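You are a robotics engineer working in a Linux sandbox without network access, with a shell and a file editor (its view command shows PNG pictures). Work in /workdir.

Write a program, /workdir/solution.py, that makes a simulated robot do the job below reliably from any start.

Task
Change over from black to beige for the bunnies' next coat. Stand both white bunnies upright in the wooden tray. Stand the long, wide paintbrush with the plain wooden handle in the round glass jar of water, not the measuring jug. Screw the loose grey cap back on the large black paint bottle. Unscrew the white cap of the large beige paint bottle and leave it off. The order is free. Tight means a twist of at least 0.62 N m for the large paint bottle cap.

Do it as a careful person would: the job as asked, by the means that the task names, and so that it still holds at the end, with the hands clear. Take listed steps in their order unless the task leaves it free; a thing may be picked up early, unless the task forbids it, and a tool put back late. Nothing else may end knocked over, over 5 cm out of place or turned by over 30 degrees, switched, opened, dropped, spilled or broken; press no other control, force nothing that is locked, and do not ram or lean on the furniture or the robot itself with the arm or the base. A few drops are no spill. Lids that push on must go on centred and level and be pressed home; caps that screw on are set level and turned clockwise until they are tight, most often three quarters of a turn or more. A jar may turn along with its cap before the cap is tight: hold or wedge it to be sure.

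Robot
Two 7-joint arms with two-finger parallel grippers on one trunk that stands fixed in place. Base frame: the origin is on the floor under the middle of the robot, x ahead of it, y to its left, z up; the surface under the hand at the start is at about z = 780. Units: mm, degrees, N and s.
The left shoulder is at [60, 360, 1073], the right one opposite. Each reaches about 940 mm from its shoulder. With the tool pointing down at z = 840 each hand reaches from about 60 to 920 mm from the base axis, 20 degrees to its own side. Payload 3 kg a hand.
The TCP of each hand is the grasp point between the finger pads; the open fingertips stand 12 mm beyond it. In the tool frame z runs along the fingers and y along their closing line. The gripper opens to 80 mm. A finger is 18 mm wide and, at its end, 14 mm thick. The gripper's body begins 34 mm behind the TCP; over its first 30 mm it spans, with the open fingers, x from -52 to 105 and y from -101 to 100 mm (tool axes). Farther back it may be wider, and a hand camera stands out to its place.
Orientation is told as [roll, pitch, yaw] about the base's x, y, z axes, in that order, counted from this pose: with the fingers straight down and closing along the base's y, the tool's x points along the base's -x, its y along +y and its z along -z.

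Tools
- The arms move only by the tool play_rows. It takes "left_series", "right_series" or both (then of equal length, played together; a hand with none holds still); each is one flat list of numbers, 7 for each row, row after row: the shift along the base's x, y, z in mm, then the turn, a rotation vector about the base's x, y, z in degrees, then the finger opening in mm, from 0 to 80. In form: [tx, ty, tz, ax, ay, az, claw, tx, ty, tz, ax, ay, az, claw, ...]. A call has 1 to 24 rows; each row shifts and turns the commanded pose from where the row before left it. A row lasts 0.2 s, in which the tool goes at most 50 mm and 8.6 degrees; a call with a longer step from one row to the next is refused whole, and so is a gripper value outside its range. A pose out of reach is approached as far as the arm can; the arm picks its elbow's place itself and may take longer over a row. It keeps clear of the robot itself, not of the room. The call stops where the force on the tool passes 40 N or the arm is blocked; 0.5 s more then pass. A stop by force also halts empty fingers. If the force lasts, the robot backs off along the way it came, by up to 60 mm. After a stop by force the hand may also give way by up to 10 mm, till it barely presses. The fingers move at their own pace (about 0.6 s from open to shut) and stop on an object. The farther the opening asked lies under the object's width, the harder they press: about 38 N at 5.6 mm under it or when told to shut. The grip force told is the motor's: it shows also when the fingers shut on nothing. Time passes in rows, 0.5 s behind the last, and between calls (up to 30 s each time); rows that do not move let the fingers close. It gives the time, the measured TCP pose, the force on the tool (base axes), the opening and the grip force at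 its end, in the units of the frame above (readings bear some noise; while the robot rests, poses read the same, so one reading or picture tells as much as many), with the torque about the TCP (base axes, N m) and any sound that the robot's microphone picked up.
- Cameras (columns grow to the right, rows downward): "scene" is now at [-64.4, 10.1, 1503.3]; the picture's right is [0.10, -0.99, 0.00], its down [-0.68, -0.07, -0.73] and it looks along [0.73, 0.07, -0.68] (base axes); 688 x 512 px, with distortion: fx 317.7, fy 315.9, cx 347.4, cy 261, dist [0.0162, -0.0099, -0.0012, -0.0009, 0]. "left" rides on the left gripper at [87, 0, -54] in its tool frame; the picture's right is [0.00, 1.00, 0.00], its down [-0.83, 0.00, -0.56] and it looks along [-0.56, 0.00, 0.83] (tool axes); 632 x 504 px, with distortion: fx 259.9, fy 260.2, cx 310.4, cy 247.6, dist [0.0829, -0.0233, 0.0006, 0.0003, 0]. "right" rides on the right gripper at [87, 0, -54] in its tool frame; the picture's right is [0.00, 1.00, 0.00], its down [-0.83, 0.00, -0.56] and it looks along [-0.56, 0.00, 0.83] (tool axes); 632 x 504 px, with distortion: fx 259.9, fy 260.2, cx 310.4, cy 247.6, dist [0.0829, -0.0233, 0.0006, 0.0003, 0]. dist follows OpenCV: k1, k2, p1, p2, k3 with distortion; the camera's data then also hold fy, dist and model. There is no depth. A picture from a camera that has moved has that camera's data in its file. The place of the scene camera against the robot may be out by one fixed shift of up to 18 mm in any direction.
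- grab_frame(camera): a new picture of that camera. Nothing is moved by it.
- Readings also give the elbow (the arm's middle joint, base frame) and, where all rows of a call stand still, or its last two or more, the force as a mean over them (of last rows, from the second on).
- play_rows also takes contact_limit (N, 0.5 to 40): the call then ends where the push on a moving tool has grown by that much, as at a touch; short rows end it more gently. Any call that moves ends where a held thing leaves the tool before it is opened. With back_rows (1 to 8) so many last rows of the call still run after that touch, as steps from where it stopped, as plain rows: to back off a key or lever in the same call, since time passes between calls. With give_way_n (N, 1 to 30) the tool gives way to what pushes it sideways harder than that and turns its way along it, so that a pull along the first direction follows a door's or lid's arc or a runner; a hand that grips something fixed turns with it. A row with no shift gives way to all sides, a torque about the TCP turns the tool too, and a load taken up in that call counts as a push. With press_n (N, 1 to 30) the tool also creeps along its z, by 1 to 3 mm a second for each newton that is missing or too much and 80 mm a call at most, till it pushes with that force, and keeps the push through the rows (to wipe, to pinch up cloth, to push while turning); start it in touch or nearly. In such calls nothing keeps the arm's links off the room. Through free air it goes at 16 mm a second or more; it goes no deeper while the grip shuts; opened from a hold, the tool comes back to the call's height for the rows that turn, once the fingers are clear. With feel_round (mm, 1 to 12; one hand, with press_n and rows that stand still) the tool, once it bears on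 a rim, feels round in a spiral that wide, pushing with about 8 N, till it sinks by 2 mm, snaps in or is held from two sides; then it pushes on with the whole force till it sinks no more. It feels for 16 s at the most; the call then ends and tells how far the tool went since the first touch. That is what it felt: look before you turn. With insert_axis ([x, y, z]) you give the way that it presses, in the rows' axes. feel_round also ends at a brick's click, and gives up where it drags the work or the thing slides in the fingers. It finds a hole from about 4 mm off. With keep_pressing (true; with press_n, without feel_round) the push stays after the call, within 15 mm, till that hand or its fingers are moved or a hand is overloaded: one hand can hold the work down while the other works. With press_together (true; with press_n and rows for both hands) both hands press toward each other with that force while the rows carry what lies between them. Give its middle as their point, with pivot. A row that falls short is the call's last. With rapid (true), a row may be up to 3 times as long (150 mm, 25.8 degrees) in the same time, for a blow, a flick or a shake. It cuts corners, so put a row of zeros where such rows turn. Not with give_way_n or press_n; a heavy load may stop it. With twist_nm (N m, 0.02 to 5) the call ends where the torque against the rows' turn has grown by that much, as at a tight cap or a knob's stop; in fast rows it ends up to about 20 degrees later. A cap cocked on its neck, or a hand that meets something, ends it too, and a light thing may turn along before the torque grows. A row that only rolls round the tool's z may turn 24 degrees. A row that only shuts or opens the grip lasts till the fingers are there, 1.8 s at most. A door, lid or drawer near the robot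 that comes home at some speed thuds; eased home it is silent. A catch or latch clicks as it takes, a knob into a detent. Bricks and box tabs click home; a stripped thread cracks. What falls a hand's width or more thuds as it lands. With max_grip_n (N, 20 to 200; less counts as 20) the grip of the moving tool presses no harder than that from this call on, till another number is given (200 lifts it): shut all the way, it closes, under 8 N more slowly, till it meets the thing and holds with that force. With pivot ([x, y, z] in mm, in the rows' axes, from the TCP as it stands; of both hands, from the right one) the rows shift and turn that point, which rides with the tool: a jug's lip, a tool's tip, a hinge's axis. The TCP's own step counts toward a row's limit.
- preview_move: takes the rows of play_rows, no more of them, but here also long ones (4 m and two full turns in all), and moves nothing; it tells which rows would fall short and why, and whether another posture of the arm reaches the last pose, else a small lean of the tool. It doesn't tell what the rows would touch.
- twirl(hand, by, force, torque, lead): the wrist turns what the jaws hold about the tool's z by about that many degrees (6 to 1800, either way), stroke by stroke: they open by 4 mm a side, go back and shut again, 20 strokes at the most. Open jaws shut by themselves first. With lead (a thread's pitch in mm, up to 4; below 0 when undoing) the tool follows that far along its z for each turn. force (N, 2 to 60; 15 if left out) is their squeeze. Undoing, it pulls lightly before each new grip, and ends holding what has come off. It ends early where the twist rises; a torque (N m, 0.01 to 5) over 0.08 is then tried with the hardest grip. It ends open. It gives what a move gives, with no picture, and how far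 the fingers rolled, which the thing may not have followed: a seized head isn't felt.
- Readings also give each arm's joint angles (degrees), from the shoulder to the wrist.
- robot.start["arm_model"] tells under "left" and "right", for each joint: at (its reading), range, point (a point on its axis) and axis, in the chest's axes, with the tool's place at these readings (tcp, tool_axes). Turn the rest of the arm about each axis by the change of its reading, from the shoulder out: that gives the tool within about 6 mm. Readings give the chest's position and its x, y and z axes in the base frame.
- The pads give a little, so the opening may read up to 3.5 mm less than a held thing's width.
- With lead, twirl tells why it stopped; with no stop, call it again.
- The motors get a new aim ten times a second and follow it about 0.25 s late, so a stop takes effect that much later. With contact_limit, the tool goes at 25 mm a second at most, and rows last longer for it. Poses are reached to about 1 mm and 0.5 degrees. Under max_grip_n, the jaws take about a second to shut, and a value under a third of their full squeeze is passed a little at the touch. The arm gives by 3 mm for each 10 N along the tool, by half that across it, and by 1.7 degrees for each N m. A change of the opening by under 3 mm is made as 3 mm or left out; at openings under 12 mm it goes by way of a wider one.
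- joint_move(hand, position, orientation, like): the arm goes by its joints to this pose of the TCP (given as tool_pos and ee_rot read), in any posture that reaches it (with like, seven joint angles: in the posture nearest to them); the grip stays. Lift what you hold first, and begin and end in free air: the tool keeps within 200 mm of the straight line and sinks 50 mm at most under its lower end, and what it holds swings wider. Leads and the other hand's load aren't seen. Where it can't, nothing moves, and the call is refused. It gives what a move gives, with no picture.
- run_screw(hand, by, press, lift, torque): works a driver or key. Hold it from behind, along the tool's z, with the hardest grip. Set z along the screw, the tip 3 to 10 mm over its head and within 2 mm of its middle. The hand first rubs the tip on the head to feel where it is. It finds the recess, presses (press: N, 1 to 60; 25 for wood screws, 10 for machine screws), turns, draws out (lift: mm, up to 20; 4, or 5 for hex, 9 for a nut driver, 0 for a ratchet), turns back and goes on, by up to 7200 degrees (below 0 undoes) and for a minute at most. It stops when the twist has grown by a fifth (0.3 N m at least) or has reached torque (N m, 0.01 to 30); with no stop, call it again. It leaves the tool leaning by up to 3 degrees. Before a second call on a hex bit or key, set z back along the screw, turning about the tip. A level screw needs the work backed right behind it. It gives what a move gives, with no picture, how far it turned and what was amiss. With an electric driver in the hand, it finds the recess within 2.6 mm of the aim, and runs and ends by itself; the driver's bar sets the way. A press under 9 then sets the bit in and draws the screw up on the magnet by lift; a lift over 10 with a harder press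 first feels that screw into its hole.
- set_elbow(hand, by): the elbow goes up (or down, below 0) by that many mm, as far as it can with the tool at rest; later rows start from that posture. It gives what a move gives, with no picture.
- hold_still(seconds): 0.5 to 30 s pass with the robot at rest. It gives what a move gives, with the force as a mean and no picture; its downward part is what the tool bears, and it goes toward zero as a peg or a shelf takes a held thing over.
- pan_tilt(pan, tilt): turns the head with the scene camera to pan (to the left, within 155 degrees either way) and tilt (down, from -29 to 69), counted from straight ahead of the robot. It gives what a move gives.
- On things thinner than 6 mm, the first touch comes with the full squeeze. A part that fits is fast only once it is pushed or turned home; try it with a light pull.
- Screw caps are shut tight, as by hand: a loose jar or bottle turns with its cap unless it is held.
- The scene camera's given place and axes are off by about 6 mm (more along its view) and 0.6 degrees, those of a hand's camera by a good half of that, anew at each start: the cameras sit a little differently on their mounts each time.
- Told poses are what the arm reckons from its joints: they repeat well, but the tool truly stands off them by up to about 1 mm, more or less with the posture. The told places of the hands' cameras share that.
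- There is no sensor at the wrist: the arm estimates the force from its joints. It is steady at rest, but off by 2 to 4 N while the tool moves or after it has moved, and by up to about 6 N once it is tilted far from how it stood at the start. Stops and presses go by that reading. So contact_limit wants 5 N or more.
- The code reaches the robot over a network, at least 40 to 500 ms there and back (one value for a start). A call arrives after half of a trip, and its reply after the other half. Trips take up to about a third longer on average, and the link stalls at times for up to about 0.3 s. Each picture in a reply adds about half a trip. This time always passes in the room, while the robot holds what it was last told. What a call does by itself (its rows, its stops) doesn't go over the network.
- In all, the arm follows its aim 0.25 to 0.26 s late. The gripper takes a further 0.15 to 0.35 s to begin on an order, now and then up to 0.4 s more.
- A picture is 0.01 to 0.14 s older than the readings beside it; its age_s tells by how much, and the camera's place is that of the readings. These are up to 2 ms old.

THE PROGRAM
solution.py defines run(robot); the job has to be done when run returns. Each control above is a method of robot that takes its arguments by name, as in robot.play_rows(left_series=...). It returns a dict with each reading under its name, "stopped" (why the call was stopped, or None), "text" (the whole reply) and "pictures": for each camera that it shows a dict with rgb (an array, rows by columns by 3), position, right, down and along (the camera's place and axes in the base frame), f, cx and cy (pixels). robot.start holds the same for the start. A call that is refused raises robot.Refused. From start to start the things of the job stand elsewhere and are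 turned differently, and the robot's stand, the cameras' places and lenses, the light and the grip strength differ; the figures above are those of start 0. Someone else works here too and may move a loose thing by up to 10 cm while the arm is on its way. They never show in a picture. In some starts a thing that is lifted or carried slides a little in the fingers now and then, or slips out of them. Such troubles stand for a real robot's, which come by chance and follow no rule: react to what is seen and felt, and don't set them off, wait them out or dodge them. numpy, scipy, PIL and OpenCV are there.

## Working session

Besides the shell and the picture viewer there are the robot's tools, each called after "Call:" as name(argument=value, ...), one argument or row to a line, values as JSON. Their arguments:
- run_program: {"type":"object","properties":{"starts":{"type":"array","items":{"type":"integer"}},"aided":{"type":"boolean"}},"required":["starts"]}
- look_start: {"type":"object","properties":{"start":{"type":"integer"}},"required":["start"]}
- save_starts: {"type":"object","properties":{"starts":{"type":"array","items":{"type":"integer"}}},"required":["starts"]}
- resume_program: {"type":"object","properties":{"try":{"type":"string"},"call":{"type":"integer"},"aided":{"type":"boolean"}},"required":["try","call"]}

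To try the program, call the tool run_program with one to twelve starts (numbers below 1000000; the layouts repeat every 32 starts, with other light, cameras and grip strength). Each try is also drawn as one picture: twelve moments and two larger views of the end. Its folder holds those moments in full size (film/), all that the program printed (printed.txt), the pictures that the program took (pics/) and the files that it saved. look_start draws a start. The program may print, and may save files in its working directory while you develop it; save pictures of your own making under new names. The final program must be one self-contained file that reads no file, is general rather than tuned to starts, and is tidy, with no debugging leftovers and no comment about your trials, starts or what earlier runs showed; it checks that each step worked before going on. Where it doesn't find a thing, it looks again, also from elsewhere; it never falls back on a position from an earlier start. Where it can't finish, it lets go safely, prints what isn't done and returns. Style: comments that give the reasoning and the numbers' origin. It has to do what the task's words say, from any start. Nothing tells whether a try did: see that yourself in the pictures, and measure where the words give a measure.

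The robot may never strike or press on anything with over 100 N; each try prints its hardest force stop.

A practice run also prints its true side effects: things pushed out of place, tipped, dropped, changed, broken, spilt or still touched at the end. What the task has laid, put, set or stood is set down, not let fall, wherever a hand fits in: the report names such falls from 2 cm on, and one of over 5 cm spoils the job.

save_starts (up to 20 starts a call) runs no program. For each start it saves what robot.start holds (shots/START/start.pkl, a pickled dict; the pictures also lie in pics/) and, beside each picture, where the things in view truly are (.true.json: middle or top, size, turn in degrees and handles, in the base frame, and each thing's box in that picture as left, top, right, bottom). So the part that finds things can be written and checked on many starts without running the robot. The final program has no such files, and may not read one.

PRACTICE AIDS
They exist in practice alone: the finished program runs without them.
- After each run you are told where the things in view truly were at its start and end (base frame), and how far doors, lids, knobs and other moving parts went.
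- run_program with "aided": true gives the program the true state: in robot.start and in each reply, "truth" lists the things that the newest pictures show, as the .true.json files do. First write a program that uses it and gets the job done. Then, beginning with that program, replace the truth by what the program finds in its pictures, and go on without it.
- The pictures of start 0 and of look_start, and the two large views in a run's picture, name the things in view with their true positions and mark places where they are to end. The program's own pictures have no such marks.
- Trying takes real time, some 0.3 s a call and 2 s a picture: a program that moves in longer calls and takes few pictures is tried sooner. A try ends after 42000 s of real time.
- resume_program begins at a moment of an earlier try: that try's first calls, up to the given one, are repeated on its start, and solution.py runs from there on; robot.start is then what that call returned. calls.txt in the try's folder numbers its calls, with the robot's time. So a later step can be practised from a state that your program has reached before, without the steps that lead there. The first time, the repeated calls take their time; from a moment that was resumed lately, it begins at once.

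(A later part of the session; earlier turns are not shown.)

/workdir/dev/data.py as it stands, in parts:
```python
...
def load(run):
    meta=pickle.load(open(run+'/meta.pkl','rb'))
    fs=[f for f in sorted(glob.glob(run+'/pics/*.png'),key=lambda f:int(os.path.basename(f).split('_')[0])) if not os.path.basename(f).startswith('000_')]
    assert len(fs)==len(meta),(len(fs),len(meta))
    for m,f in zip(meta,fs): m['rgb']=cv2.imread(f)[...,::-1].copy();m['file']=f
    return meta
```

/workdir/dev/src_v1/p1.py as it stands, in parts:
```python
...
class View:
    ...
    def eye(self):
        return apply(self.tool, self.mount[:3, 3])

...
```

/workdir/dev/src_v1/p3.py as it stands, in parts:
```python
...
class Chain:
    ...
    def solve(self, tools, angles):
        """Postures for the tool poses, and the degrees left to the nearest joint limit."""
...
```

```bash
cd /workdir && cat > dev/diag.py <<'E'
import numpy as np
def run(robot):
    s=robot.start
    for k in ('time','right_tool_pos','right_ee_rot','right_opening','right_ft_force','stopped'): print(k,s.get(k))
    for i in range(2):
        r=robot.grab_frame(camera='right')
        for t in r.get('truth') or []:
            if t['name'] in ('wide flat paintbrush',): print({k:v for k,v in t.items() if k in('name','centre','yaw','tilt','size')})
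        robot.hold_still(seconds=3)
E
cp dev/diag.py solution.py; sed -n 393,423p dev/final_v3.py; grep -H "SLID BRUSH" runs/*/log.txt | cut -c6-100 | head -60; ls runs/*/log.txt | wc -l
```

```text
class Brush(Shape):
    """x runs towards the bristles: pale handle to 70, ferrule to 107, pale bristles."""
    TIP, AXIS = 130, 5.5
    yaws, pitch, turned_probes = np.arange(0, 360, 3), 4, True
    play = 12       # along its length there is little to go by

    def __init__(self, rest=None, least=(0.6, 0.45)):
        if rest is not None:
            self.rests, self.sought = [np.eye(4), rest], [1]
        self.line, self.steps = strokes([(-128, 0, 3), (self.TIP, 0, 7)], 5)
        self.radii = np.interp(self.line[:, 0], [-128, -60, 20, 100, 130], [2.5, 4.8, 6.5, 6.5, 7])
        probes = [("pine", grid([-110, -90, -45, -25, -5, 15, 55], [0], [self.AXIS]), 0.75),
                  ("pine", grid([114, 123], [0], [self.AXIS]), 0.25),
                  ("pine", grid([-145, 82, 97, 145], [0], [self.AXIS]), -0.8),
                  ("white", grid([-70, 0, 70], [-20, 20], [0]), 0.4),
                  ("pine", grid([-70, 0, 70], [-20, 20], [0]), -0.7)]
        probes = [(material, apply(self.rests[-1], at), 0, weight) for material, at, weight in probes]
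        super().__init__(probes, np.c_[self.line, self.radii], least)

    @classmethod
    def standing(cls, tip, slope):
        """Its pose with the tip at a place and the handle rising at that slope."""
        return pose(tip, turn(y=slope)) @ pose([-cls.TIP, 0, -cls.AXIS])

    def outline(self, eye):
        aside = unit(np.cross(self.steps, eye - self.line)) * self.radii[:, None]
        lines = [(self.line + aside, self.steps), (self.line - aside, self.steps)]
        lines += [strokes([(x, -7, 8), (x, 7, 8)], 3) for x in (71, 107, self.TIP)]
        return [np.vstack(part) for part in zip(*lines)]


024_start101/log.txt:1050.2   SLID BRUSH -0 0 -0 9 opening 6.7 of 6.7
024_start101/log.txt:1061.0   SLID BRUSH 1 1 -0 -1 opening 6.7 of 6.7
024_start122/log.txt: 742.6   SLID BRUSH 7 1 0 124 opening 7.1 of 7.1
024_start122/log.txt: 752.4   SLID BRUSH 7 0 -0 38 opening 7.1 of 7.1
024_start75/log.txt: 680.9   SLID BRUSH 2 -1 -1 153 opening 4.8 of 4.8
024_start75/log.txt: 692.3   SLID BRUSH 2 -0 -0 46 opening 4.8 of 4.8
027_start132/log.txt: 643.2   SLID BRUSH -1 1 0 59 opening 7.2 of 7.2
027_start132/log.txt: 757.3   SLID BRUSH -2 -1 1 61 opening 7.4 of 7.4
027_start132/log.txt: 765.8   SLID BRUSH 0 -0 1 12 opening 7.4 of 7.4
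027_start134/log.txt:1219.5   SLID BRUSH -0 -1 0 37 opening 9.0 of 9.0
027_start134/log.txt:1267.8   SLID BRUSH 4 -1 4 36 opening 8.4 of 8.4
027_start134/log.txt:1275.6   SLID BRUSH 2 -1 4 13 opening 8.1 of 8.4
031_start229/log.txt: 866.4   SLID BRUSH -2 1 2 12 opening 7.6 of 8.0
031_start229/log.txt: 871.0   SLID BRUSH -2 1 1 2 opening 7.6 of 8.0
036_start176/log.txt: 661.9   SLID BRUSH 0 0 5 9 opening 8.0 of 8.0
036_start176/log.txt: 812.5   SLID BRUSH 2 0 -0 9 opening 8.0 of 8.0
036_start176/log.txt: 817.5   SLID BRUSH 2 -1 0 14 opening 8.0 of 8.0
036_start176/log.txt: 821.1   SLID BRUSH 2 -1 0 -0 opening 7.6 of 8.0
036_start179/log.txt: 790.3   SLID BRUSH -1 -1 -0 9 opening 6.7 of 6.7
036_start179/log.txt: 916.0   SLID BRUSH 1 -0 1 59 opening 7.6 of 7.8
036_start179/log.txt: 924.4   SLID BRUSH 2 0 2 11 opening 7.8 of 7.8
038_start180/log.txt: 758.1   SLID BRUSH -5 1 2 0 opening 8.3 of 8.3
038_start180/log.txt: 809.5   SLID BRUSH 3 -0 1 36 opening 7.7 of 7.7
038_start180/log.txt: 817.6   SLID BRUSH 2 -0 0 4 opening 7.7 of 7.7
038_start181/log.txt:1768.6   SLID BRUSH 1 -4 0 30 opening 4.6 of 4.6
038_start181/log.txt:1777.4   SLID BRUSH -0 -3 0 3 opening 4.6 of 4.6
038_start182/log.txt:2035.9   SLID BRUSH -7 -0 2 -0 opening 7.8 of 7.8
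038_start182/log.txt:2052.2   SLID BRUSH -7 -0 2 4 opening 7.5 of 7.8
038_start182/log.txt:2119.7   SLID BRUSH -5 0 0 37 opening 7.3 of 7.3
038_start182/log.txt:2131.1   SLID BRUSH -6 -0 -0 4 opening 7.3 of 7.3
038_start183/log.txt:1547.9   SLID BRUSH -6 0 -1 1 opening 5.7 of 5.7
038_start183/log.txt:1613.3   SLID BRUSH 0 -1 0 36 opening 6.5 of 6.5
038_start183/log.txt:1625.2   SLID BRUSH -2 -1 1 4 opening 6.5 of 6.5
038_start184/log.txt:1724.6   SLID BRUSH 2 -0 0 36 opening 7.5 of 7.5
038_start184/log.txt:1736.5   SLID BRUSH -1 0 1 5 opening 7.5 of 7.5
041_start302/log.txt: 902.6   SLID BRUSH -1 -0 0 36 opening 7.6 of 7.6
041_start302/log.txt: 911.1   SLID BRUSH -0 -1 1 4 opening 7.6 of 7.6
041_start304/log.txt:1087.8   SLID BRUSH -0 0 2 6 opening 7.9 of 8.0
041_start304/log.txt:1091.0   SLID BRUSH -0 -0 2 -1 opening 7.9 of 8.0
041_start306/log.txt:1133.5   SLID BRUSH -1 0 -0 36 opening 7.8 of 7.8
041_start306/log.txt:1144.1   SLID BRUSH -3 -0 1 5 opening 7.8 of 7.8
043_start301/log.txt: 860.4   SLID BRUSH 1 -0 6 11 opening 7.9 of 7.9
043_start301/log.txt: 880.3   SLID BRUSH -0 -0 4 7 opening 7.9 of 7.9
043_start309/log.txt: 870.8   SLID BRUSH 6 -1 3 6 opening 8.1 of 8.1
043_start312/log.txt:1079.0   SLID BRUSH 1 -0 -1 109 opening 7.4 of 7.4
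043_start312/log.txt:1087.7   SLID BRUSH 1 -0 -0 33 opening 7.4 of 7.4
043_start312/log.txt:1099.4   SLID BRUSH 1 1 0 38 opening 7.0 of 7.4
043_start313/log.txt: 790.6   SLID BRUSH -2 1 1 36 opening 4.7 of 4.7
043_start313/log.txt: 795.7   SLID BRUSH 0 1 7 35 opening 4.7 of 4.7
043_start313/log.txt: 799.0   SLID BRUSH 0 1 8 6 opening 4.7 of 4.7
047_start326/log.txt: 704.1   SLID BRUSH -0 1 0 61 opening 7.1 of 7.1
047_start326/log.txt: 713.5   SLID BRUSH 0 -0 0 12 opening 7.1 of 7.1
151
```

Call:
resume_program(
  try="061_start362",
  call=330,
  aided=true,
)

```text
start 362: the program ran to its end; ended at 851 s after 4 calls; force stops 0; side effects: brush is still touched; picture: runs/065_start362/film.png
truly, at the start (base frame, mm): bunny figurine middle [634.0, 17.0, 810.0], turned 128.0 degrees; wooden tray top [334.0, 212.0, 785.0], turned -91.0 degrees; bunny figurine middle [688.0, 184.0, 810.0], turned 151.0 degrees; wide flat paintbrush middle [585.0, -356.0, 785.0], turned 82.0 degrees; rinse jar middle [325.0, -542.0, 828.0], turned -164.0 degrees; large paint bottle middle [627.0, -148.0, 851.0], turned -112.0 degrees; large paint bottle middle [463.0, 118.0, 851.0], turned 31.0 degrees; large paint bottle cap middle [463.0, 118.0, 919.0], turned 30.0 degrees; wooden tray middle [334.0, 212.0, 791.0], turned -91.0 degrees; large paint bottle cap middle [470.0, -250.0, 792.0], turned -90.0 degrees; banding wheel plate middle [650.0, 395.0, 820.0], turned to 0.0 degrees (shut 0.0, open 360.0); lower palette sheet middle [678.0, 41.0, 780.0], its own corners [[557.0, 178.0, 783.0], [568.0, -87.0, 781.0], [792.0, -90.0, 780.0], [787.0, 190.0, 786.0]], 100% lying open; upper palette sheet middle [682.0, 35.0, 781.0], its own corners [[556.0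, 172.0, 783.0], [584.0, -111.0, 787.0], [798.0, -104.0, 785.0], [786.0, 188.0, 786.0]], 100% lying open; paint cup middle [695.0, -295.0, 798.0], turned -90.0 degrees; paint cup middle [675.0, -370.0, 798.0], turned -90.0 degrees; paint cup middle [713.0, -218.0, 798.0], turned -90.0 degrees
truly, at the end (base frame, mm): bunny figurine middle [336.0, 274.0, 815.0], turned 138.0 degrees; wooden tray top [334.0, 212.0, 785.0], turned -91.0 degrees; bunny figurine middle [334.0, 152.0, 815.0], turned 174.0 degrees; wide flat paintbrush middle [293.0, -541.0, 920.0], turned 0.0 degrees; rinse jar middle [325.0, -542.0, 828.0], turned -164.0 degrees; large paint bottle middle [628.0, -148.0, 851.0], turned -114.0 degrees; large paint bottle middle [462.0, 118.0, 851.0], turned 31.0 degrees; large paint bottle cap middle [475.0, 275.0, 792.0], turned 55.0 degrees; banding wheel plate middle [650.0, 395.0, 820.0], turned to 0.0 degrees (shut 0.0, open 360.0); banding wheel middle [650.0, 395.0, 797.0], turned -90.0 degrees; craft dryer middle [680.0, 594.0, 809.0], turned -135.0 degrees; wooden tray middle [334.0, 212.0, 791.0], turned -91.0 degrees; craft dryer switch middle [720.0, 611.0, 829.0], slid to 0.0 (shut 0.0, open 12.0); cleaning rag middle [633.0, -687.0, 781.0], its own corners [[541.0, -608.0, 781.0], [553.0, -775.0, 781.0], [720.0, -764.0, 783.0], [708.0, -597.0, 781.0]], 100% lying open; paint cup middle [675.0, -370.0, 798.0], turned -90.0 degrees
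truly, parts that move: banding wheel plate turns from 0 (shut) to 360 (open) degrees: 0 at the start, 0 to 0 on the way, 0 at the end; craft dryer switch slides from 0 (shut) to 12 (open) mm: 0 at the start, 0 to 0 on the way, 0 at the end
time 842.1
right_tool_pos [291.4, -541.2, 956.3]
right_ee_rot [-0.4, 66.0, -0.4]
right_opening 8.1
right_ft_force [-1.0, 0.5, 1.9]
stopped None
{'name': 'wide flat paintbrush', 'centre': [293.0, -541.0, 920.0], 'size': [259.0, 15.0, 13.0], 'yaw': 0.0, 'tilt': 75}
{'name': 'wide flat paintbrush', 'centre': [293.0, -541.0, 920.0], 'size': [259.0, 15.0, 13.0], 'yaw': 0.0, 'tilt': 75}
```

Call:
resume_program(
  try="061_start362",
  call=331,
  aided=true,
)

```text
start 362: the program ran to its end; ended at 853 s after 4 calls; force stops 0; side effects: none; picture: runs/066_start362/film.png
truly, at the start (base frame, mm): bunny figurine middle [634.0, 17.0, 810.0], turned 128.0 degrees; wooden tray top [334.0, 212.0, 785.0], turned -91.0 degrees; bunny figurine middle [688.0, 184.0, 810.0], turned 151.0 degrees; wide flat paintbrush middle [585.0, -356.0, 785.0], turned 82.0 degrees; rinse jar middle [325.0, -542.0, 828.0], turned -164.0 degrees; large paint bottle middle [627.0, -148.0, 851.0], turned -112.0 degrees; large paint bottle middle [463.0, 118.0, 851.0], turned 31.0 degrees; large paint bottle cap middle [463.0, 118.0, 919.0], turned 30.0 degrees; wooden tray middle [334.0, 212.0, 791.0], turned -91.0 degrees; large paint bottle cap middle [470.0, -250.0, 792.0], turned -90.0 degrees; banding wheel plate middle [650.0, 395.0, 820.0], turned to 0.0 degrees (shut 0.0, open 360.0); lower palette sheet middle [678.0, 41.0, 780.0], its own corners [[557.0, 178.0, 783.0], [568.0, -87.0, 781.0], [792.0, -90.0, 780.0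], [787.0, 190.0, 786.0]], 100% lying open; upper palette sheet middle [682.0, 35.0, 781.0], its own corners [[556.0, 172.0, 783.0], [584.0, -111.0, 787.0], [798.0, -104.0, 785.0], [786.0, 188.0, 786.0]], 100% lying open; paint cup middle [695.0, -295.0, 798.0], turned -90.0 degrees; paint cup middle [675.0, -370.0, 798.0], turned -90.0 degrees; paint cup middle [713.0, -218.0, 798.0], turned -90.0 degrees
truly, at the end (base frame, mm): bunny figurine middle [336.0, 274.0, 815.0], turned 138.0 degrees; wooden tray top [334.0, 212.0, 785.0], turned -91.0 degrees; bunny figurine middle [334.0, 152.0, 815.0], turned 174.0 degrees; wide flat paintbrush middle [287.0, -541.0, 892.0], turned 2.0 degrees; rinse jar middle [325.0, -542.0, 828.0], turned -164.0 degrees; large paint bottle middle [628.0, -148.0, 851.0], turned -114.0 degrees; large paint bottle middle [462.0, 118.0, 851.0], turned 31.0 degrees; large paint bottle cap middle [475.0, 275.0, 792.0], turned 55.0 degrees; banding wheel plate middle [650.0, 395.0, 820.0], turned to 0.0 degrees (shut 0.0, open 360.0); banding wheel middle [650.0, 395.0, 797.0], turned -90.0 degrees; craft dryer middle [680.0, 594.0, 809.0], turned -135.0 degrees; wooden tray middle [334.0, 212.0, 791.0], turned -91.0 degrees; craft dryer switch middle [720.0, 611.0, 829.0], slid to 0.0 (shut 0.0, open 12.0); cleaning rag middle [633.0, -687.0, 781.0], its own corners [[541.0, -608.0, 781.0], [553.0, -775.0, 781.0], [720.0, -764.0, 783.0], [708.0, -597.0, 781.0]], 100% lying open; paint cup middle [675.0, -370.0, 798.0], turned -90.0 degrees
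truly, parts that move: banding wheel plate turns from 0 (shut) to 360 (open) degrees: 0 at the start, 0 to 0 on the way, 0 at the end; craft dryer switch slides from 0 (shut) to 12 (open) mm: 0 at the start, 0 to 0 on the way, 0 at the end
time 844.3
right_tool_pos [291.4, -541.2, 956.3]
right_ee_rot [-0.4, 66.0, -0.4]
right_opening 36.1
right_ft_force [-0.8, 0.8, 2.1]
stopped None
{'name': 'wide flat paintbrush', 'centre': [287.0, -541.0, 892.0], 'size': [259.0, 15.0, 13.0], 'yaw': 2.0, 'tilt': 56}
{'name': 'wide flat paintbrush', 'centre': [287.0, -541.0, 892.0], 'size': [259.0, 15.0, 13.0], 'yaw': 2.0, 'tilt': 56}
```

Call:
resume_program(
  try="061_start362",
  call=336,
  aided=true,
)

```text
start 362: the program ran to its end; ended at 867 s after 4 calls; force stops 0; side effects: none; picture: runs/067_start362/film.png
truly, at the start (base frame, mm): bunny figurine middle [634.0, 17.0, 810.0], turned 128.0 degrees; wooden tray top [334.0, 212.0, 785.0], turned -91.0 degrees; bunny figurine middle [688.0, 184.0, 810.0], turned 151.0 degrees; wide flat paintbrush middle [585.0, -356.0, 785.0], turned 82.0 degrees; rinse jar middle [325.0, -542.0, 828.0], turned -164.0 degrees; large paint bottle middle [627.0, -148.0, 851.0], turned -112.0 degrees; large paint bottle middle [463.0, 118.0, 851.0], turned 31.0 degrees; large paint bottle cap middle [463.0, 118.0, 919.0], turned 30.0 degrees; wooden tray middle [334.0, 212.0, 791.0], turned -91.0 degrees; large paint bottle cap middle [470.0, -250.0, 792.0], turned -90.0 degrees; banding wheel plate middle [650.0, 395.0, 820.0], turned to 0.0 degrees (shut 0.0, open 360.0); lower palette sheet middle [678.0, 41.0, 780.0], its own corners [[557.0, 178.0, 783.0], [568.0, -87.0, 781.0], [792.0, -90.0,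 780.0], [787.0, 190.0, 786.0]], 100% lying open; upper palette sheet middle [682.0, 35.0, 781.0], its own corners [[556.0, 172.0, 783.0], [584.0, -111.0, 787.0], [798.0, -104.0, 785.0], [786.0, 188.0, 786.0]], 100% lying open; paint cup middle [695.0, -295.0, 798.0], turned -90.0 degrees; paint cup middle [675.0, -370.0, 798.0], turned -90.0 degrees; paint cup middle [713.0, -218.0, 798.0], turned -90.0 degrees
truly, at the end (base frame, mm): bunny figurine middle [336.0, 274.0, 815.0], turned 138.0 degrees; wooden tray top [334.0, 212.0, 785.0], turned -91.0 degrees; bunny figurine middle [334.0, 152.0, 815.0], turned 174.0 degrees; wide flat paintbrush middle [287.0, -541.0, 892.0], turned 2.0 degrees; rinse jar middle [325.0, -542.0, 828.0], turned -164.0 degrees; large paint bottle middle [628.0, -148.0, 851.0], turned -114.0 degrees; large paint bottle middle [462.0, 118.0, 851.0], turned 31.0 degrees; large paint bottle cap middle [475.0, 275.0, 792.0], turned 55.0 degrees; banding wheel plate middle [650.0, 395.0, 820.0], turned to 0.0 degrees (shut 0.0, open 360.0); banding wheel middle [650.0, 395.0, 797.0], turned -90.0 degrees; craft dryer middle [680.0, 594.0, 809.0], turned -135.0 degrees; wooden tray middle [334.0, 212.0, 791.0], turned -91.0 degrees; craft dryer switch middle [720.0, 611.0, 829.0], slid to 0.0 (shut 0.0, open 12.0); cleaning rag middle [633.0, -687.0, 781.0], its own corners [[541.0, -608.0, 781.0], [553.0, -775.0, 781.0], [720.0, -764.0, 783.0], [708.0, -597.0, 781.0]], 100% lying open
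truly, parts that move: banding wheel plate turns from 0 (shut) to 360 (open) degrees: 0 at the start, 0 to 0 on the way, 0 at the end; craft dryer switch slides from 0 (shut) to 12 (open) mm: 0 at the start, 0 to 0 on the way, 0 at the end
time 857.5
right_tool_pos [343.3, -532.6, 1079.0]
right_ee_rot [0.0, -0.3, -89.6]
right_opening 80.0
right_ft_force [1.0, 1.1, 0.0]
stopped None
{'name': 'wide flat paintbrush', 'centre': [287.0, -541.0, 892.0], 'size': [259.0, 15.0, 13.0], 'yaw': 2.0, 'tilt': 56}
{'name': 'wide flat paintbrush', 'centre': [287.0, -541.0, 892.0], 'size': [259.0, 15.0, 13.0], 'yaw': 2.0, 'tilt': 56}
```

```bash
cd /workdir && cp dev/final_v3.py solution.py
```

```text
(no output)
```

```bash
cd /workdir && cmp solution.py dev/final_v3.py && python3 - <<'E'
from PIL import Image, ImageDraw
import json
W=Image.new('RGB',(632*3,504*2))
for i,n in enumerate(['386_right','388_right','390_right','392_right','394_right','396_right']):
    im=Image.open(f'runs/061_start362/pics/{n}.png').convert('RGB'); ImageDraw.Draw(im).text((5,5),n,fill=(255,0,0))
    W.paste(im,(632*(i%3),504*(i//3))); print(n,json.load(open(f'runs/061_start362/pics/{n}.json'))['position'])
W.save('/tmp/p362.png')
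E
sed -n 100,335p solution.py; sed -n 478,665p solution.py
```

```text
386_right [339.5, -445.7, 1122.6]
388_right [253.1, -491.9, 1123.8]
390_right [240.6, -589.5, 1125.3]
392_right [339.7, -445.9, 1023.0]
394_right [252.0, -492.7, 1023.0]
396_right [240.6, -589.7, 1023.0]


# ------------------------------------------------------------------- pictures

# A hand camera's nominal pose in the tool frame (columns: right, down, along).
MOUNT = pose([87, 0, -54], np.array([[0, -0.827, -0.562], [1, 0, 0], [0, -0.562, 0.827]]))

# Sharp edges of the dark pad at +y with the fingers open, in the tool frame, as
# measured in hand pictures. Each runs with the dark side to its right.
PAD_EDGES = [((9, 40.5, 9.3), (9, 48, 9.3)), ((9, 49, 8), (9, 49, -4.5)),
             ((6, 48.4, -5), (-8, 48.4, -5)), ((-9, 47.5, -4.8), (-9, 41.5, -4.8)),
             ((-9, 40.6, -3.5), (-9, 40.3, -0.5)), ((-8, 39.9, 9.8), (-4, 39.8, 10.2))]


# Tints (see View.tints) of the materials, and how far light and shade move them.
TINTS = {
    "plaster": ((-0.20, 0.015, -0.050), (0.30, 0.022, 0.022)),
    "grey": ((-0.22, -0.070, 0.050), (0.25, 0.028, 0.024)),
    "white": ((-0.10, 0.000, -0.010), (0.25, 0.030, 0.030)),
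    "shade": ((-0.50, 0.000, -0.010), (0.20, 0.030, 0.030)),
    "water": ((-0.30, -0.050, 0.015), (0.25, 0.022, 0.035)),
    "pine": ((-0.15, 0.070, -0.170), (0.30, 0.040, 0.060)),
    "bamboo": ((-0.50, 0.165, -0.330), (0.40, 0.060, 0.130)),
    "beige": ((-0.80, 0.200, -0.360), (0.45, 0.080, 0.170)),
    "lining": ((-1.45, 0.290, -0.700), (0.60, 0.100, 0.400)),
    "brown": ((-2.30, 0.420, -0.900), (0.70, 0.200, 0.400)),
    "teal": ((-1.20, -0.800, -0.080), (0.50, 0.350, 0.120)),
    "navy": ((-1.80, -0.400, 0.230), (0.60, 0.250, 0.130)),
    "black": ((-2.90, 0.000, 0.000), (0.80, 0.400, 0.400)),
}


def sample(image, pixels):
    """Bilinear look-up of an image at an array (rows, columns, 2) of pixel places."""
    return np.concatenate([cv2.remap(image, pixels[i:i + 30000], None, cv2.INTER_LINEAR)
                           for i in range(0, len(pixels), 30000)])      # remap's size limit


class View:
    """A hand camera's picture, freed of lens distortion, and the pose it was taken from."""

    def __init__(self, picture, tool, opening, mount, screens):
        self.lens = np.array([[picture["f"], 0, picture["cx"]],
                              [0, picture.get("fy", picture["f"]), picture["cy"]], [0, 0, 1]])
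        self.size = picture["rgb"].shape[1::-1]
        maps = cv2.initUndistortRectifyMap(self.lens, np.array(picture.get("dist", [0.0] * 5)),
                                           None, self.lens, self.size, cv2.CV_32FC1)
        self.rgb = cv2.remap(np.ascontiguousarray(picture["rgb"]), *maps, cv2.INTER_CUBIC)
        self.inside = cv2.remap(np.ones(self.size[::-1], np.uint8), *maps, cv2.INTER_NEAREST)
        self.tool, self.opening, self.mount, self.screens = tool, opening, mount, screens
        self.maps = {}

    @property
    def eye(self):
        return apply(self.tool, self.mount[:3, 3])

    def pixels(self, points, shifts=np.zeros((1, 3))):
        """Pixel places (shift, point, 2) of points of the base frame, moved by each shift."""
        matrix = self.lens @ (self.tool @ self.mount)[:3, :3].T
        rays = (((points - self.eye) @ matrix.T).astype(np.float32)
                + (shifts @ matrix.T).astype(np.float32)[:, None])
        return np.clip(rays[..., :2] / np.maximum(rays[..., 2:], 1e-3), -9999, 9999)

    @cached_property
    def clear(self):
        """1 where the picture shows the room, 0 where the hand or one of the screens hides it."""
        mask, gap = self.inside.copy(), self.opening / 2
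        parts = [grid([-19, 19], [-60, 60], [-33, -50]), grid([12, 19], [-104, 104], [-33, -36])]
        for side in (1, -1):
            tip = grid([-9, 9], side * np.array([gap, gap + 14]), [-6, 10])
            root = grid([-11, 11], side * np.array([gap + 4, gap + 27]), [-34])
            parts += [tip, np.vstack([tip[::2], root])]
        for corners in [apply(self.tool, part) for part in parts] + self.screens:
            cv2.fillConvexPoly(mask, cv2.convexHull(self.pixels(corners)[0].astype(np.int32)), 0)
        return cv2.erode(mask, np.ones((9, 9), np.uint8)).astype(np.float32)

    @cached_property
    def tints(self):
        """Log brightness, redness and blueness, all nought for the bare bench."""
        logs = np.log(cv2.GaussianBlur(self.rgb + np.float32(8), (0, 0), 1.0))
        mixing, ceiling = np.float32([[1 / 3, 1, 0], [1 / 3, -1, -1], [1 / 3, 0, 1]]), np.log(258)

        def bench_tint(shown):
            """The bench is the bulk of what is light and nearly grey, whatever the colour cast."""
            pale = np.vstack([shown[np.abs(shown[:, 0] - shown[:, 2]) < 0.3], [ceiling] * 3]) @ mixing
            return np.median(pale[pale[:, 0] >= np.percentile(pale[:, 0], 40)], 0)

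        # An overexposed channel does not count for the cast, and is taken to be the brightest.
        shown = logs[::4, ::4][self.clear[::4, ::4] > 0]
        _, red, blue = bench_tint(shown[shown.max(1) < ceiling])
        even = logs - np.float32(np.array([red, 0, blue]) - (red + blue) / 3 + bench_tint(shown)[0])
        return np.where(logs < ceiling, even, even.max(2, keepdims=True)) @ mixing

    def like(self, material):
        """How much each pixel looks like the material, and self.clear, both from 0 to 255."""
        if material not in self.maps:
            middle, spread = np.float32(TINTS[material])
            match = np.exp(-0.5 * (((self.tints - middle) / spread) ** 2).sum(2))
            self.maps[material] = np.uint8(255.5 * np.dstack([match * self.clear, self.clear]))
        return self.maps[material]

    @cached_property
    def bare(self):
        """1 in the wide, smooth, bench-coloured parts of the picture."""
        light, red, blue = cv2.GaussianBlur(self.tints, (0, 0), 1.2).transpose(2, 0, 1)
        slope = np.hypot(cv2.Sobel(light, -1, 1, 0), cv2.Sobel(light, -1, 0, 1)) / 8
        plain = (light > -0.7) & (np.hypot(red, blue) < 0.035) & (slope < 0.018) & (self.clear > 0)
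        _, labels, stats, _ = cv2.connectedComponentsWithStats(np.uint8(plain), connectivity=4)
        return np.uint8(plain & (stats[labels, cv2.CC_STAT_AREA] > 15000))

    def edges(self, hue):
        """Edge strength times (cos, sin) of twice the edge normal's angle, and self.clear.

        Twice the angle makes light-to-dark and dark-to-light alike. Strength is
        taken against the surroundings, so that the faint rim of a white thing
        counts nearly as much as print on a label. Steps from yellow to blue, which
        shadows do not make, count hue times over.
        """
        if hue not in self.maps:
            logs = np.log(self.rgb + np.float32(40))
            image = np.dstack([cv2.GaussianBlur(logs, (0, 0), 0.9),
                               cv2.GaussianBlur(logs @ np.float32([0.5, 0.5, -1]) * hue, (0, 0), 1.5)])
            dx, dy = (cv2.Sobel(image, -1, *order) for order in ((1, 0), (0, 1)))
            cos, sin = (dx * dx - dy * dy).sum(2), (2 * dx * dy).sum(2)
            strength = np.sqrt(np.hypot(cos, sin)) + 1e-6
            grain = np.median(strength[self.clear > 0])
            weight = self.clear / strength / (cv2.GaussianBlur(strength, (0, 0), 3) + 2.5 * grain)
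            self.maps[hue] = np.dstack([cos * weight, sin * weight, self.clear])
        return self.maps[hue]


def calibrate_mount(views):
    """Find where a hand camera really sits from where it shows the open finger pads."""
    steps = np.linspace(0, 1, 6)[:, None]
    points = np.vstack([np.array(a) + steps * np.subtract(b, a) for a, b in PAD_EDGES])
    ahead = points + np.repeat([unit(np.subtract(b, a)) for a, b in PAD_EDGES], len(steps), 0)
    both = np.vstack([points, points * [1, -1, 1], ahead, ahead * [1, -1, 1]])
    count = 2 * len(points)
    # The median over several pictures blurs the background away and keeps the pads.
    grey = np.median([view.rgb.mean(2) for view in views], 0).astype(np.float32)
    lens = views[0].lens

    def mount_of(change):
        return pose(MOUNT[:3, 3] + change[:3], turn(*change[3:]) @ MOUNT[:3, :3])

    def cost(change, image):
        rays = apply(np.linalg.inv(mount_of(change)), both) @ lens.T
        at = rays[:, :2] / rays[:, 2:]
        normal = unit(at[count:] - at[:count])[:, ::-1] * [1, -1]
        normal[count // 2:] *= -1
        light, dark = ndimage.map_coordinates(
            image, np.moveaxis([at[:count] + normal, at[:count] - normal], 2, 0)[::-1], order=1)
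        # The mounts scatter by some 2.5 mm and 0.35 degrees.
        prior = np.sum((change / np.repeat([2.5, 0.35], 3)) ** 2)
        return -np.mean(np.tanh((light - dark) / 60)) + 0.0005 * prior

    steps = np.arange(-8, 8.1, 1.6)
    coarse = cv2.GaussianBlur(grey, (0, 0), 2.5)
    change = min((np.r_[shift, 0, 0, 0] for shift in grid(steps, steps, steps)),
                 key=lambda c: cost(c, coarse))
    for image in (coarse, cv2.GaussianBlur(grey, (0, 0), 1.0)):
        change = minimize(cost, change, (image,), "BFGS", options={"eps": 0.01}).x
    return mount_of(change)


# --------------------------------------------------------------------- shapes
# Sizes were measured in rectified close views. A shape's origin is under its middle.

def ring(radius, z, count=12):
    return radius * heading(np.arange(count) * 360 / count) + z * UP


def strokes(corners, pitch=4.0):
    """Points along a polyline, and the step from each to the next."""
    points, steps = [], []
    for a, b in zip(np.array(corners, float), np.array(corners[1:], float)):
        count = int(np.ceil(np.linalg.norm(b - a) / pitch))
        points.append(a + (np.arange(count)[:, None] + 0.5) / count * (b - a))
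        steps.append(np.tile((b - a) / count, (count, 1)))
    return np.vstack(points), np.vstack(steps)


class Shape:
    """What a kind of thing looks like and how much room it takes.

    probes: (material, points, bulge, weight). The material shows (or, with a weight
        below nought, does not show) that far from the points towards the camera.
    balls: rows of x, y, z, radius that together fill the thing's top side.
    """
    rests = [np.eye(4)]     # the ways it can lie on the bench
    sought = [0]            # those of them that the probes are meant for
    yaws = [0]              # the turns about the vertical that look different
    spins = [0]             # turns about its own z that make no difference to a grasp
    pitch = 5               # grid pitch of the search by colour
    turned_probes = False   # whether the search by colour has to try the yaws too
    reach = 14              # how far from a spot of the right colour the outline may lie
    hue = 0                 # see View.edges
    play = 3.5              # how far two sightings of it may differ if it has not moved

    def __init__(self, probes, balls, least):
        self.probes, self.balls, self.least = probes, np.array(balls, float), least

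    def outline(self, eye):
        """Points on the edges that show from the eye, and a step along the edge at each."""
        raise NotImplementedError


class Round(Shape):
    """A thing with a vertical axis: whole rings, rings whose near half shows, and a wall."""
    reach = 32      # there are no yaws to try, so a wide search is cheap

    def __init__(self, whole, near, wall, probes, least):
        self.whole, self.near, self.wall = whole, near, wall
        radius, _, top = wall
        level = max(top, *(z for _, z in whole)) - 11
        middles = np.vstack([ring(radius - 11, level, 18), ring(radius / 2.5, level, 6)])
        super().__init__(probes, np.insert(middles, 3, 11, axis=1), least)

    def rings(self, eye):
        return self.whole, self.near

    def outline(self, eye):
        whole, near = self.rings(eye)
        lines = [strokes(r * heading(np.linspace(0, 360, 37)) + z * UP, 99) for r, z in whole]
        radius, foot, top = self.wall
        reach = np.linalg.norm(eye[:2])
        if reach > radius + 5:
            half = np.degrees(np.arccos(radius / reach))
            rim = heading(azimuth(eye) + np.linspace(-half, half, 15))
            lines += [strokes(r * rim + z * UP, 99) for r, z in near]
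            lines += [strokes([radius * u + foot * UP, radius * u + top * UP]) for u in rim[[0, -1]]]
        return [np.vstack(part) for part in zip(*lines)]


class Cap(Round):
    """A loose cap at a tilt: upright (rest 0), on its side (1), upside down (2) or propped (3)."""
        return points[shows], steps[shows]


def bottle_shape(paint, cap=None):
    """A large bottle: the paint's colour on the label, a teal band above it, a mouth or a cap."""
    other, mouth = ("beige", "black") if paint == "black" else ("black", "brown")
    label = grid([0], [0], [40, 60, 80])
    probes = [(paint, label, 25, 0.4), (other, label, 25, -0.4), (paint, ring(50, 50), 0, -0.5),
              ("teal", grid([0], [0], [104, 114]), 25, 0.4),
              (cap or mouth, ring(9, 150 if cap else 143, 6), 0, 0.4)]
    return Round(whole=[(24, 150)] if cap else [(17.5, 143)], near=[(25.5, 99), (25.5, 119)],
                 wall=(25.5, 10, 147 if cap else 122), probes=probes, least=(0.25, 0.6))


BUNNY, TRAY, BRUSH = Bunny(), Tray(), Brush()
WET_BRUSH = Brush(Brush.standing([33, 0, 8], 56), least=(0.25, 0.6))    # as it rests in the jar
PROPPED_BUNNY = Bunny(propped=True)
# Either end of the brush may lie on something, or all of it across the cups or the jar.
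PROPPED_BRUSHES = [Brush(pose(abs(rise) * UP, turn(y=np.degrees(np.arcsin(rise / Brush.TIP)))))
                   for rise in range(-96, 97, 6) if rise] + [Brush(pose(top * UP)) for top in (36, 95)]
GREY_CAPS = [Cap("grey", "black", tilt) for tilt in (0, 90, 180)]
WHITE_CAPS = [Cap("white", "lining", tilt) for tilt in (0, 90, 180)]
PROPPED_GREY_CAPS = [Cap("grey", "black", tilt) for tilt in range(20, 161, 10) if abs(tilt - 90) > 10]
PROPPED_WHITE_CAPS = [Cap("white", "lining", tilt) for tilt in range(20, 161, 10) if abs(tilt - 90) > 10]
BLACK_OPEN, BLACK_CAPPED = bottle_shape("black"), bottle_shape("black", "grey")
BEIGE_OPEN, BEIGE_CAPPED = bottle_shape("beige"), bottle_shape("beige", "white")
# The jar shows both sides of its lip, the water's edge and its foot.
JAR = Round(whole=[(38, 96), (34, 93), (37.5, 44)], near=[(40.5, 4)], wall=(40.5, 10, 80),
            probes=[("water", ring(18, 44, 8), 0, 1), ("water", ring(60, 44), 0, -0.7)],
            least=(0.15, 0.6))
# The banding wheel is only in the way, but its plate is too pale to show up as clutter.
WHEEL = Round(whole=[(75, 45)], near=[(75, 36)], wall=(75, 36, 45),
              probes=[("white", ring(40, 45), 0, 0.3), ("navy", [4 * UP], 55, 1),
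                      ("shade", [0 * UP], 72, 0.3)], least=(0.3, 0.55))


# ------------------------------------------------------------- finding things

def colour_scores(probes, views, place, shifts):
    """How well the colours fit a shape at the place, moved by each of the shifts."""
    score = np.zeros(len(shifts))
    for material, points, bulge, weight in probes:
        sums = np.zeros((len(shifts), 2))
        for view in views:
            towards = unit((view.eye - place[:3, 3] - shifts) * [1, 1, 0]) * bulge
            pixels = view.pixels(apply(place, points), shifts + towards)
            sums += sample(view.like(material), pixels).mean(1) / 255
        score += weight * sums[:, 0] / np.maximum(sums[:, 1], 0.6)
    return score


def edge_scores(shape, views, place, shifts):
    """Mean strength of the edges that run along a shape's outline, for each shift."""
    total, seen, most = np.zeros(len(shifts)), np.zeros(len(shifts)), 1e-9
    for view in views:
        points, steps = shape.outline(apply(np.linalg.inv(place), view.eye))
        at, ahead = view.pixels(apply(place, np.vstack([points, points + steps / 4]))).reshape(2, -1, 2)
        shows = sample(view.clear, at[None])[0]
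        if shows.mean() < 0.3:
            continue
        dx, dy = (ahead - at).T
        length = np.hypot(dx, dy) + 1e-6
        field = sample(view.edges(shape.hue), view.pixels(apply(place, points), shifts))
        total -= field[..., 0] @ ((dx * dx - dy * dy) / length) + field[..., 1] @ (2 * dx * dy / length)
        seen += field[..., 2] @ length
        most = max(most, 0.7 * length[shows > 0].mean() * len(length))
    return total / np.maximum(seen, most)


class Sighting:
    """A shape at a place: its spot on the bench, its yaw and the way that it lies."""

    def __init__(self, shape, spot, yaw=0.0, rest=0, colour=0.0, edges=0.0):
        self.shape, self.spot, self.yaw, self.rest = shape, np.array(spot, float), yaw, rest
        self.colour, self.edges = colour, edges

    @property
    def footing(self):
        return pose(self.spot, turn(z=self.yaw))

    @property
    def pose(self):
        return self.footing @ self.shape.rests[self.rest]

    @property
    def balls(self):
        return np.c_[apply(self.pose, self.shape.balls[:, :3]), self.shape.balls[:, 3]]

    @property
    def top(self):
        return self.balls[:, 2:].sum(1).max()

    @property
    def score(self):
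        return self.colour + self.edges

    @property
    def sure(self):
        return self.colour > self.shape.least[0] and self.edges > self.shape.least[1]

    def gap(self, other):
        return np.linalg.norm((self.spot - other.spot)[:2])


def best_near(guess, views, reach, pitch, yaws, rests):
    """The best match on a grid round a guess, over the given yaws and ways to lie."""
    steps = np.arange(-reach, reach + pitch / 2, pitch)
    shifts, shape, best, colours = grid(steps, steps, [0]), guess.shape, None, None
    for yaw, rest in product(yaws, rests):
        trial = Sighting(shape, guess.spot, yaw, rest)
        if colours is None or shape.turned_probes:
            colours = colour_scores(shape.probes, views, trial.footing, shifts)
        edges = edge_scores(shape, views, trial.pose, shifts)
        # Colour tells roughly where the thing is; the edges tell exactly.
        merit = edges + colours * (1 if shape.turned_probes else 0.3)
        i = merit.argmax()
        if best is None or merit[i] > best[0]:
            best = merit[i], Sighting(shape, guess.spot + shifts[i], yaw, rest, colours[i], edges[i])
    return best[1]


def polish(guess, views, reach=4.0):
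    """Close in on the best match near a guess, to a quarter of a millimetre."""
    yaws = guess.shape.yaws
    swing = (yaws[1] - yaws[0]) / 3 if len(yaws) > 1 else 0
    for reach, pitch in ((reach, 1), (1.5, 0.5), (0.5, 0.25)):
        turns = sorted({guess.yaw + swing * pitch * k for k in range(-2, 3)})
        guess = best_near(guess, views, reach, pitch, turns, [guess.rest])
    return guess


def search(shape, views, spots, floor, count=8):
    """Sightings of a shape, best first. Colour picks a few of the spots; edges judge them."""
    spots = np.c_[spots, floor(spots)]
    if shape.turned_probes:
        material, points = shape.probes[0][:2]
        middle = [(material, points.mean(0, keepdims=True) * UP, 0, 1)]
        spots = spots[colour_scores(middle, views, pose(), spots) > 0.25]
    if not len(spots):
        return []
    yaws = shape.yaws if shape.turned_probes else [0]
    scores = np.array([colour_scores(shape.probes, views, pose(axes=turn(z=yaw)), spots)
                       for yaw in yaws])
    found = []
    for _ in range(count):
        k, i = np.unravel_index(scores.argmax(), scores.shape)
        if scores[k, i] < 0.6 * shape.least[0]:
            break
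        scores[:, np.linalg.norm(spots - spots[i], axis=1) < 30] = 0
        turns = yaws[k] + (yaws[1] - yaws[0]) * np.linspace(-2, 2, 13) if len(yaws) > 1 else shape.yaws
        guess = Sighting(shape, spots[i])
        guesses = [best_near(guess, views, shape.reach, 2, turns, [rest]) for rest in shape.sought]
        guesses.sort(key=lambda s: -s.edges)
        best = max((polish(guess, views) for guess in guesses[:12]), key=lambda s: s.edges)
        scores[:, np.linalg.norm(spots - best.spot, axis=1) < 30] = 0
        if best.colour < shape.least[0] / 2:
            continue        # the outline has run off to something else
        if all(best.gap(other) > 30 or best.score > other.score for other in found):
            found = [other for other in found if best.gap(other) > 30] + [best]
    return sorted(found, key=lambda s: -s.score)


# ------------------------------------------------------------------ the bench

CELL, CORNER, CELLS = 3.0, np.array([100.0, -900.0]), (300, 630)    # the map's grid
CLUTTER_HEIGHT = 38     # that of the paint cups, which stand nearest to the work


def cell_of(points):
    """Map indices of points, as a pair of arrays."""
    index = np.round((np.asarray(points)[..., :2] - CORNER) / CELL).astype(int)
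    return tuple(np.moveaxis(np.clip(index, 0, np.subtract(CELLS, 1)), -1, 0))


def disc(radius):
    return cv2.getStructuringElement(cv2.MORPH_ELLIPSE, (2 * round(radius / CELL) + 1,) * 2)


def height_map(things):
    """Heights above the bench of things that are given as balls."""
    heights = np.zeros(CELLS, np.float32)
    balls = [ball for thing in things for ball in thing.balls]
    for x, y, z, radius in sorted(balls, key=lambda ball: ball[2] + ball[3]):
        row, column = np.round(([x, y] - CORNER) / CELL * 16).astype(int).tolist()
        cv2.circle(heights, (column, row), round(radius / CELL * 16), z + radius - TABLE, -1, shift=4)
    return heights
```

View /tmp/p362.png

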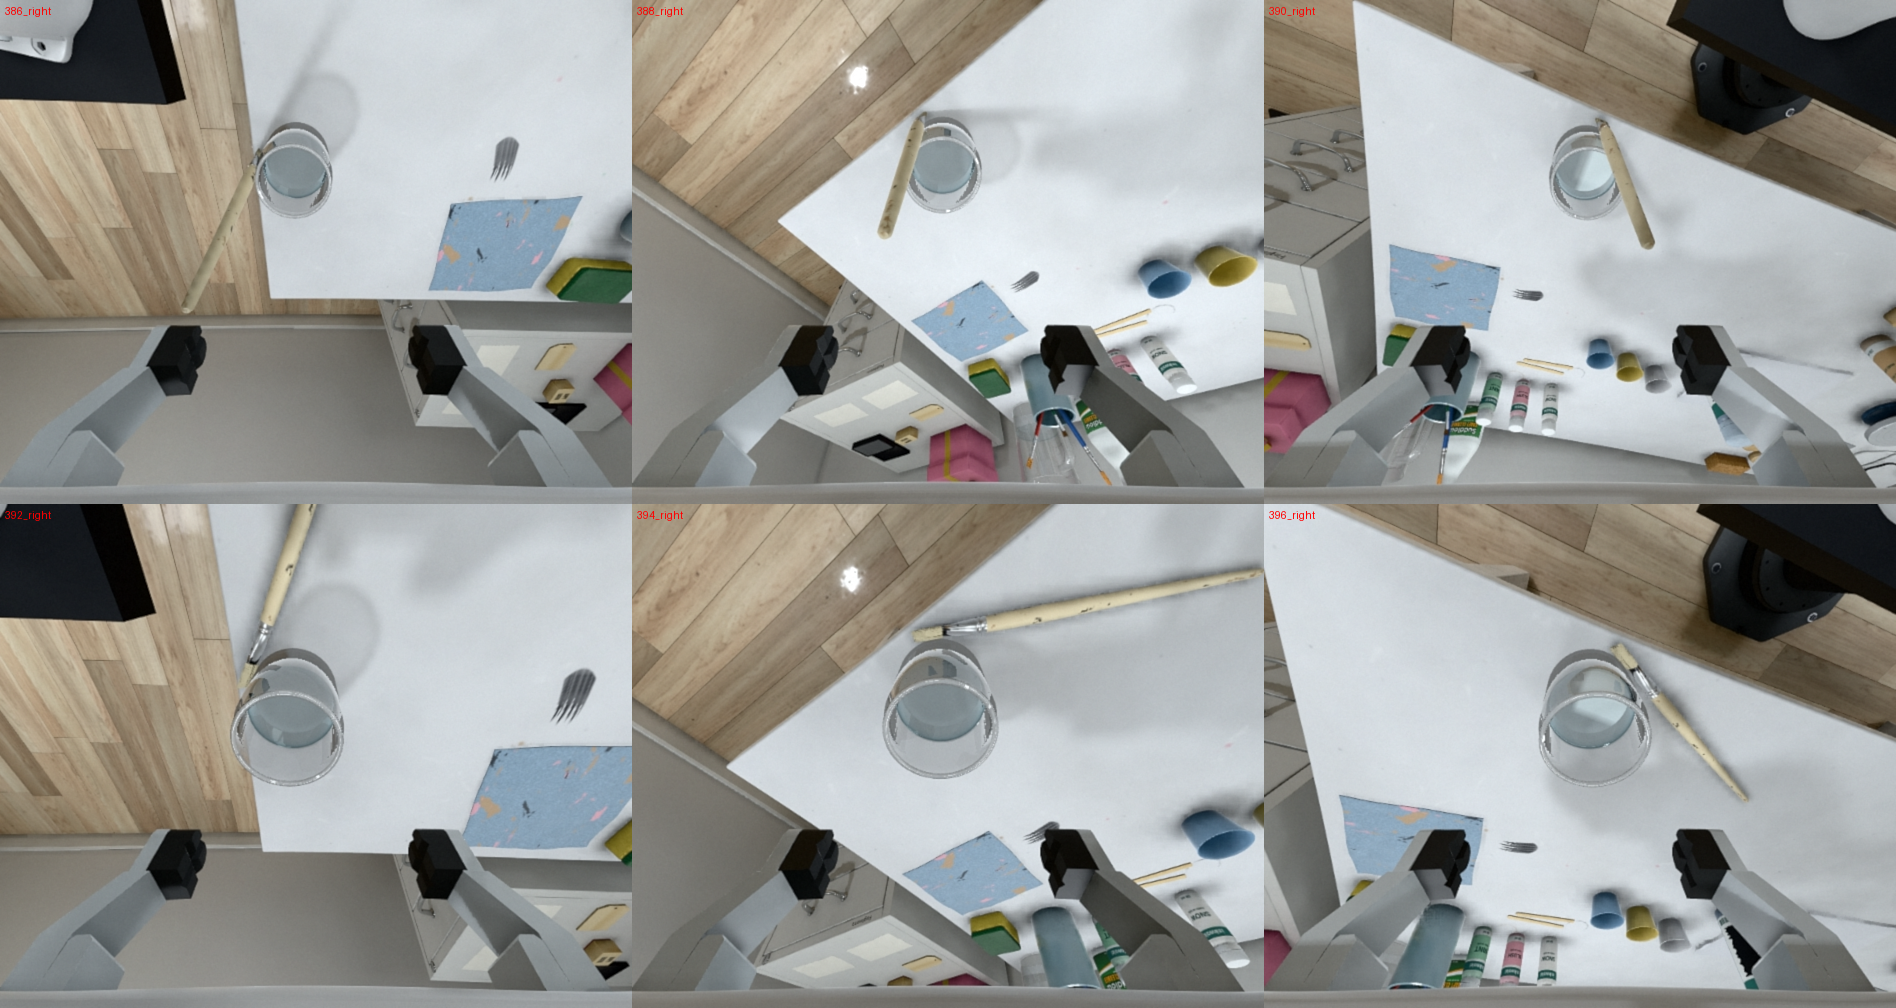

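```bash
cd /workdir && ls runs/067_start362/pics runs/063_start362/pics runs/064_start362/pics && python3 - <<'E'
import json,glob,cv2,numpy as np
from PIL import Image
def ray(n,uv):
    j=json.load(open(f'runs/061_start362/pics/{n}_right.json'))
    K=np.array([[j['f'],0,j['cx']],[0,j['fy'],j['cy']],[0,0,1]])
    x,y=cv2.undistortPoints(np.float64([[uv]]),K,np.array(j['dist']))[0,0]
    d=x*np.array(j['right'])+y*np.array(j['down'])+np.array(j['along'])
    return np.array(j['position']),d/np.linalg.norm(d)
def tri(obs):
    rs=[ray(*o) for o in obs];A=sum(np.eye(3)-np.outer(d,d) for p,d in rs);b=sum((np.eye(3)-np.outer(d,d))@p for p,d in rs)
    X=np.linalg.solve(A,b);return X.round(0),[round(float(np.linalg.norm(np.cross(X-p,d))),1) for p,d in rs]
print('handle end',tri([(386,(187,310)),(388,(885-632,235)),(390,(1648-1264,245))]))
print('ferrule top',tri([(386,(256,159)),(388,(919-632,121)),(390,(1605-1264,124))]))
print('lying tip',tri([(394,(915-632,635-504)),(396,(1615-1264,647-504))]))
fs=[sorted(glob.glob(f'runs/{r}_start362/pics/*right.png'))[-1] for r in('063','064','067')]
W=Image.new('RGB',(632*3,504))
for i,f in enumerate(fs): W.paste(Image.open(f),(632*i,0))
W.save('/tmp/r362.png')
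E
```

```text
runs/063_start362/pics:
376_right.json
376_right.png

runs/064_start362/pics:
381_right.json
381_right.png

runs/067_start362/pics:
390_right.json
390_right.png
392_right.json
392_right.png
handle end (array([ 284., -541., 1037.]), [0.9, 0.1, 0.9])
ferrule top (array([ 277., -540.,  802.]), [1.8, 2.3, 0.6])
lying tip (array([ 278., -537.,  780.]), [1.1, 1.1])
```

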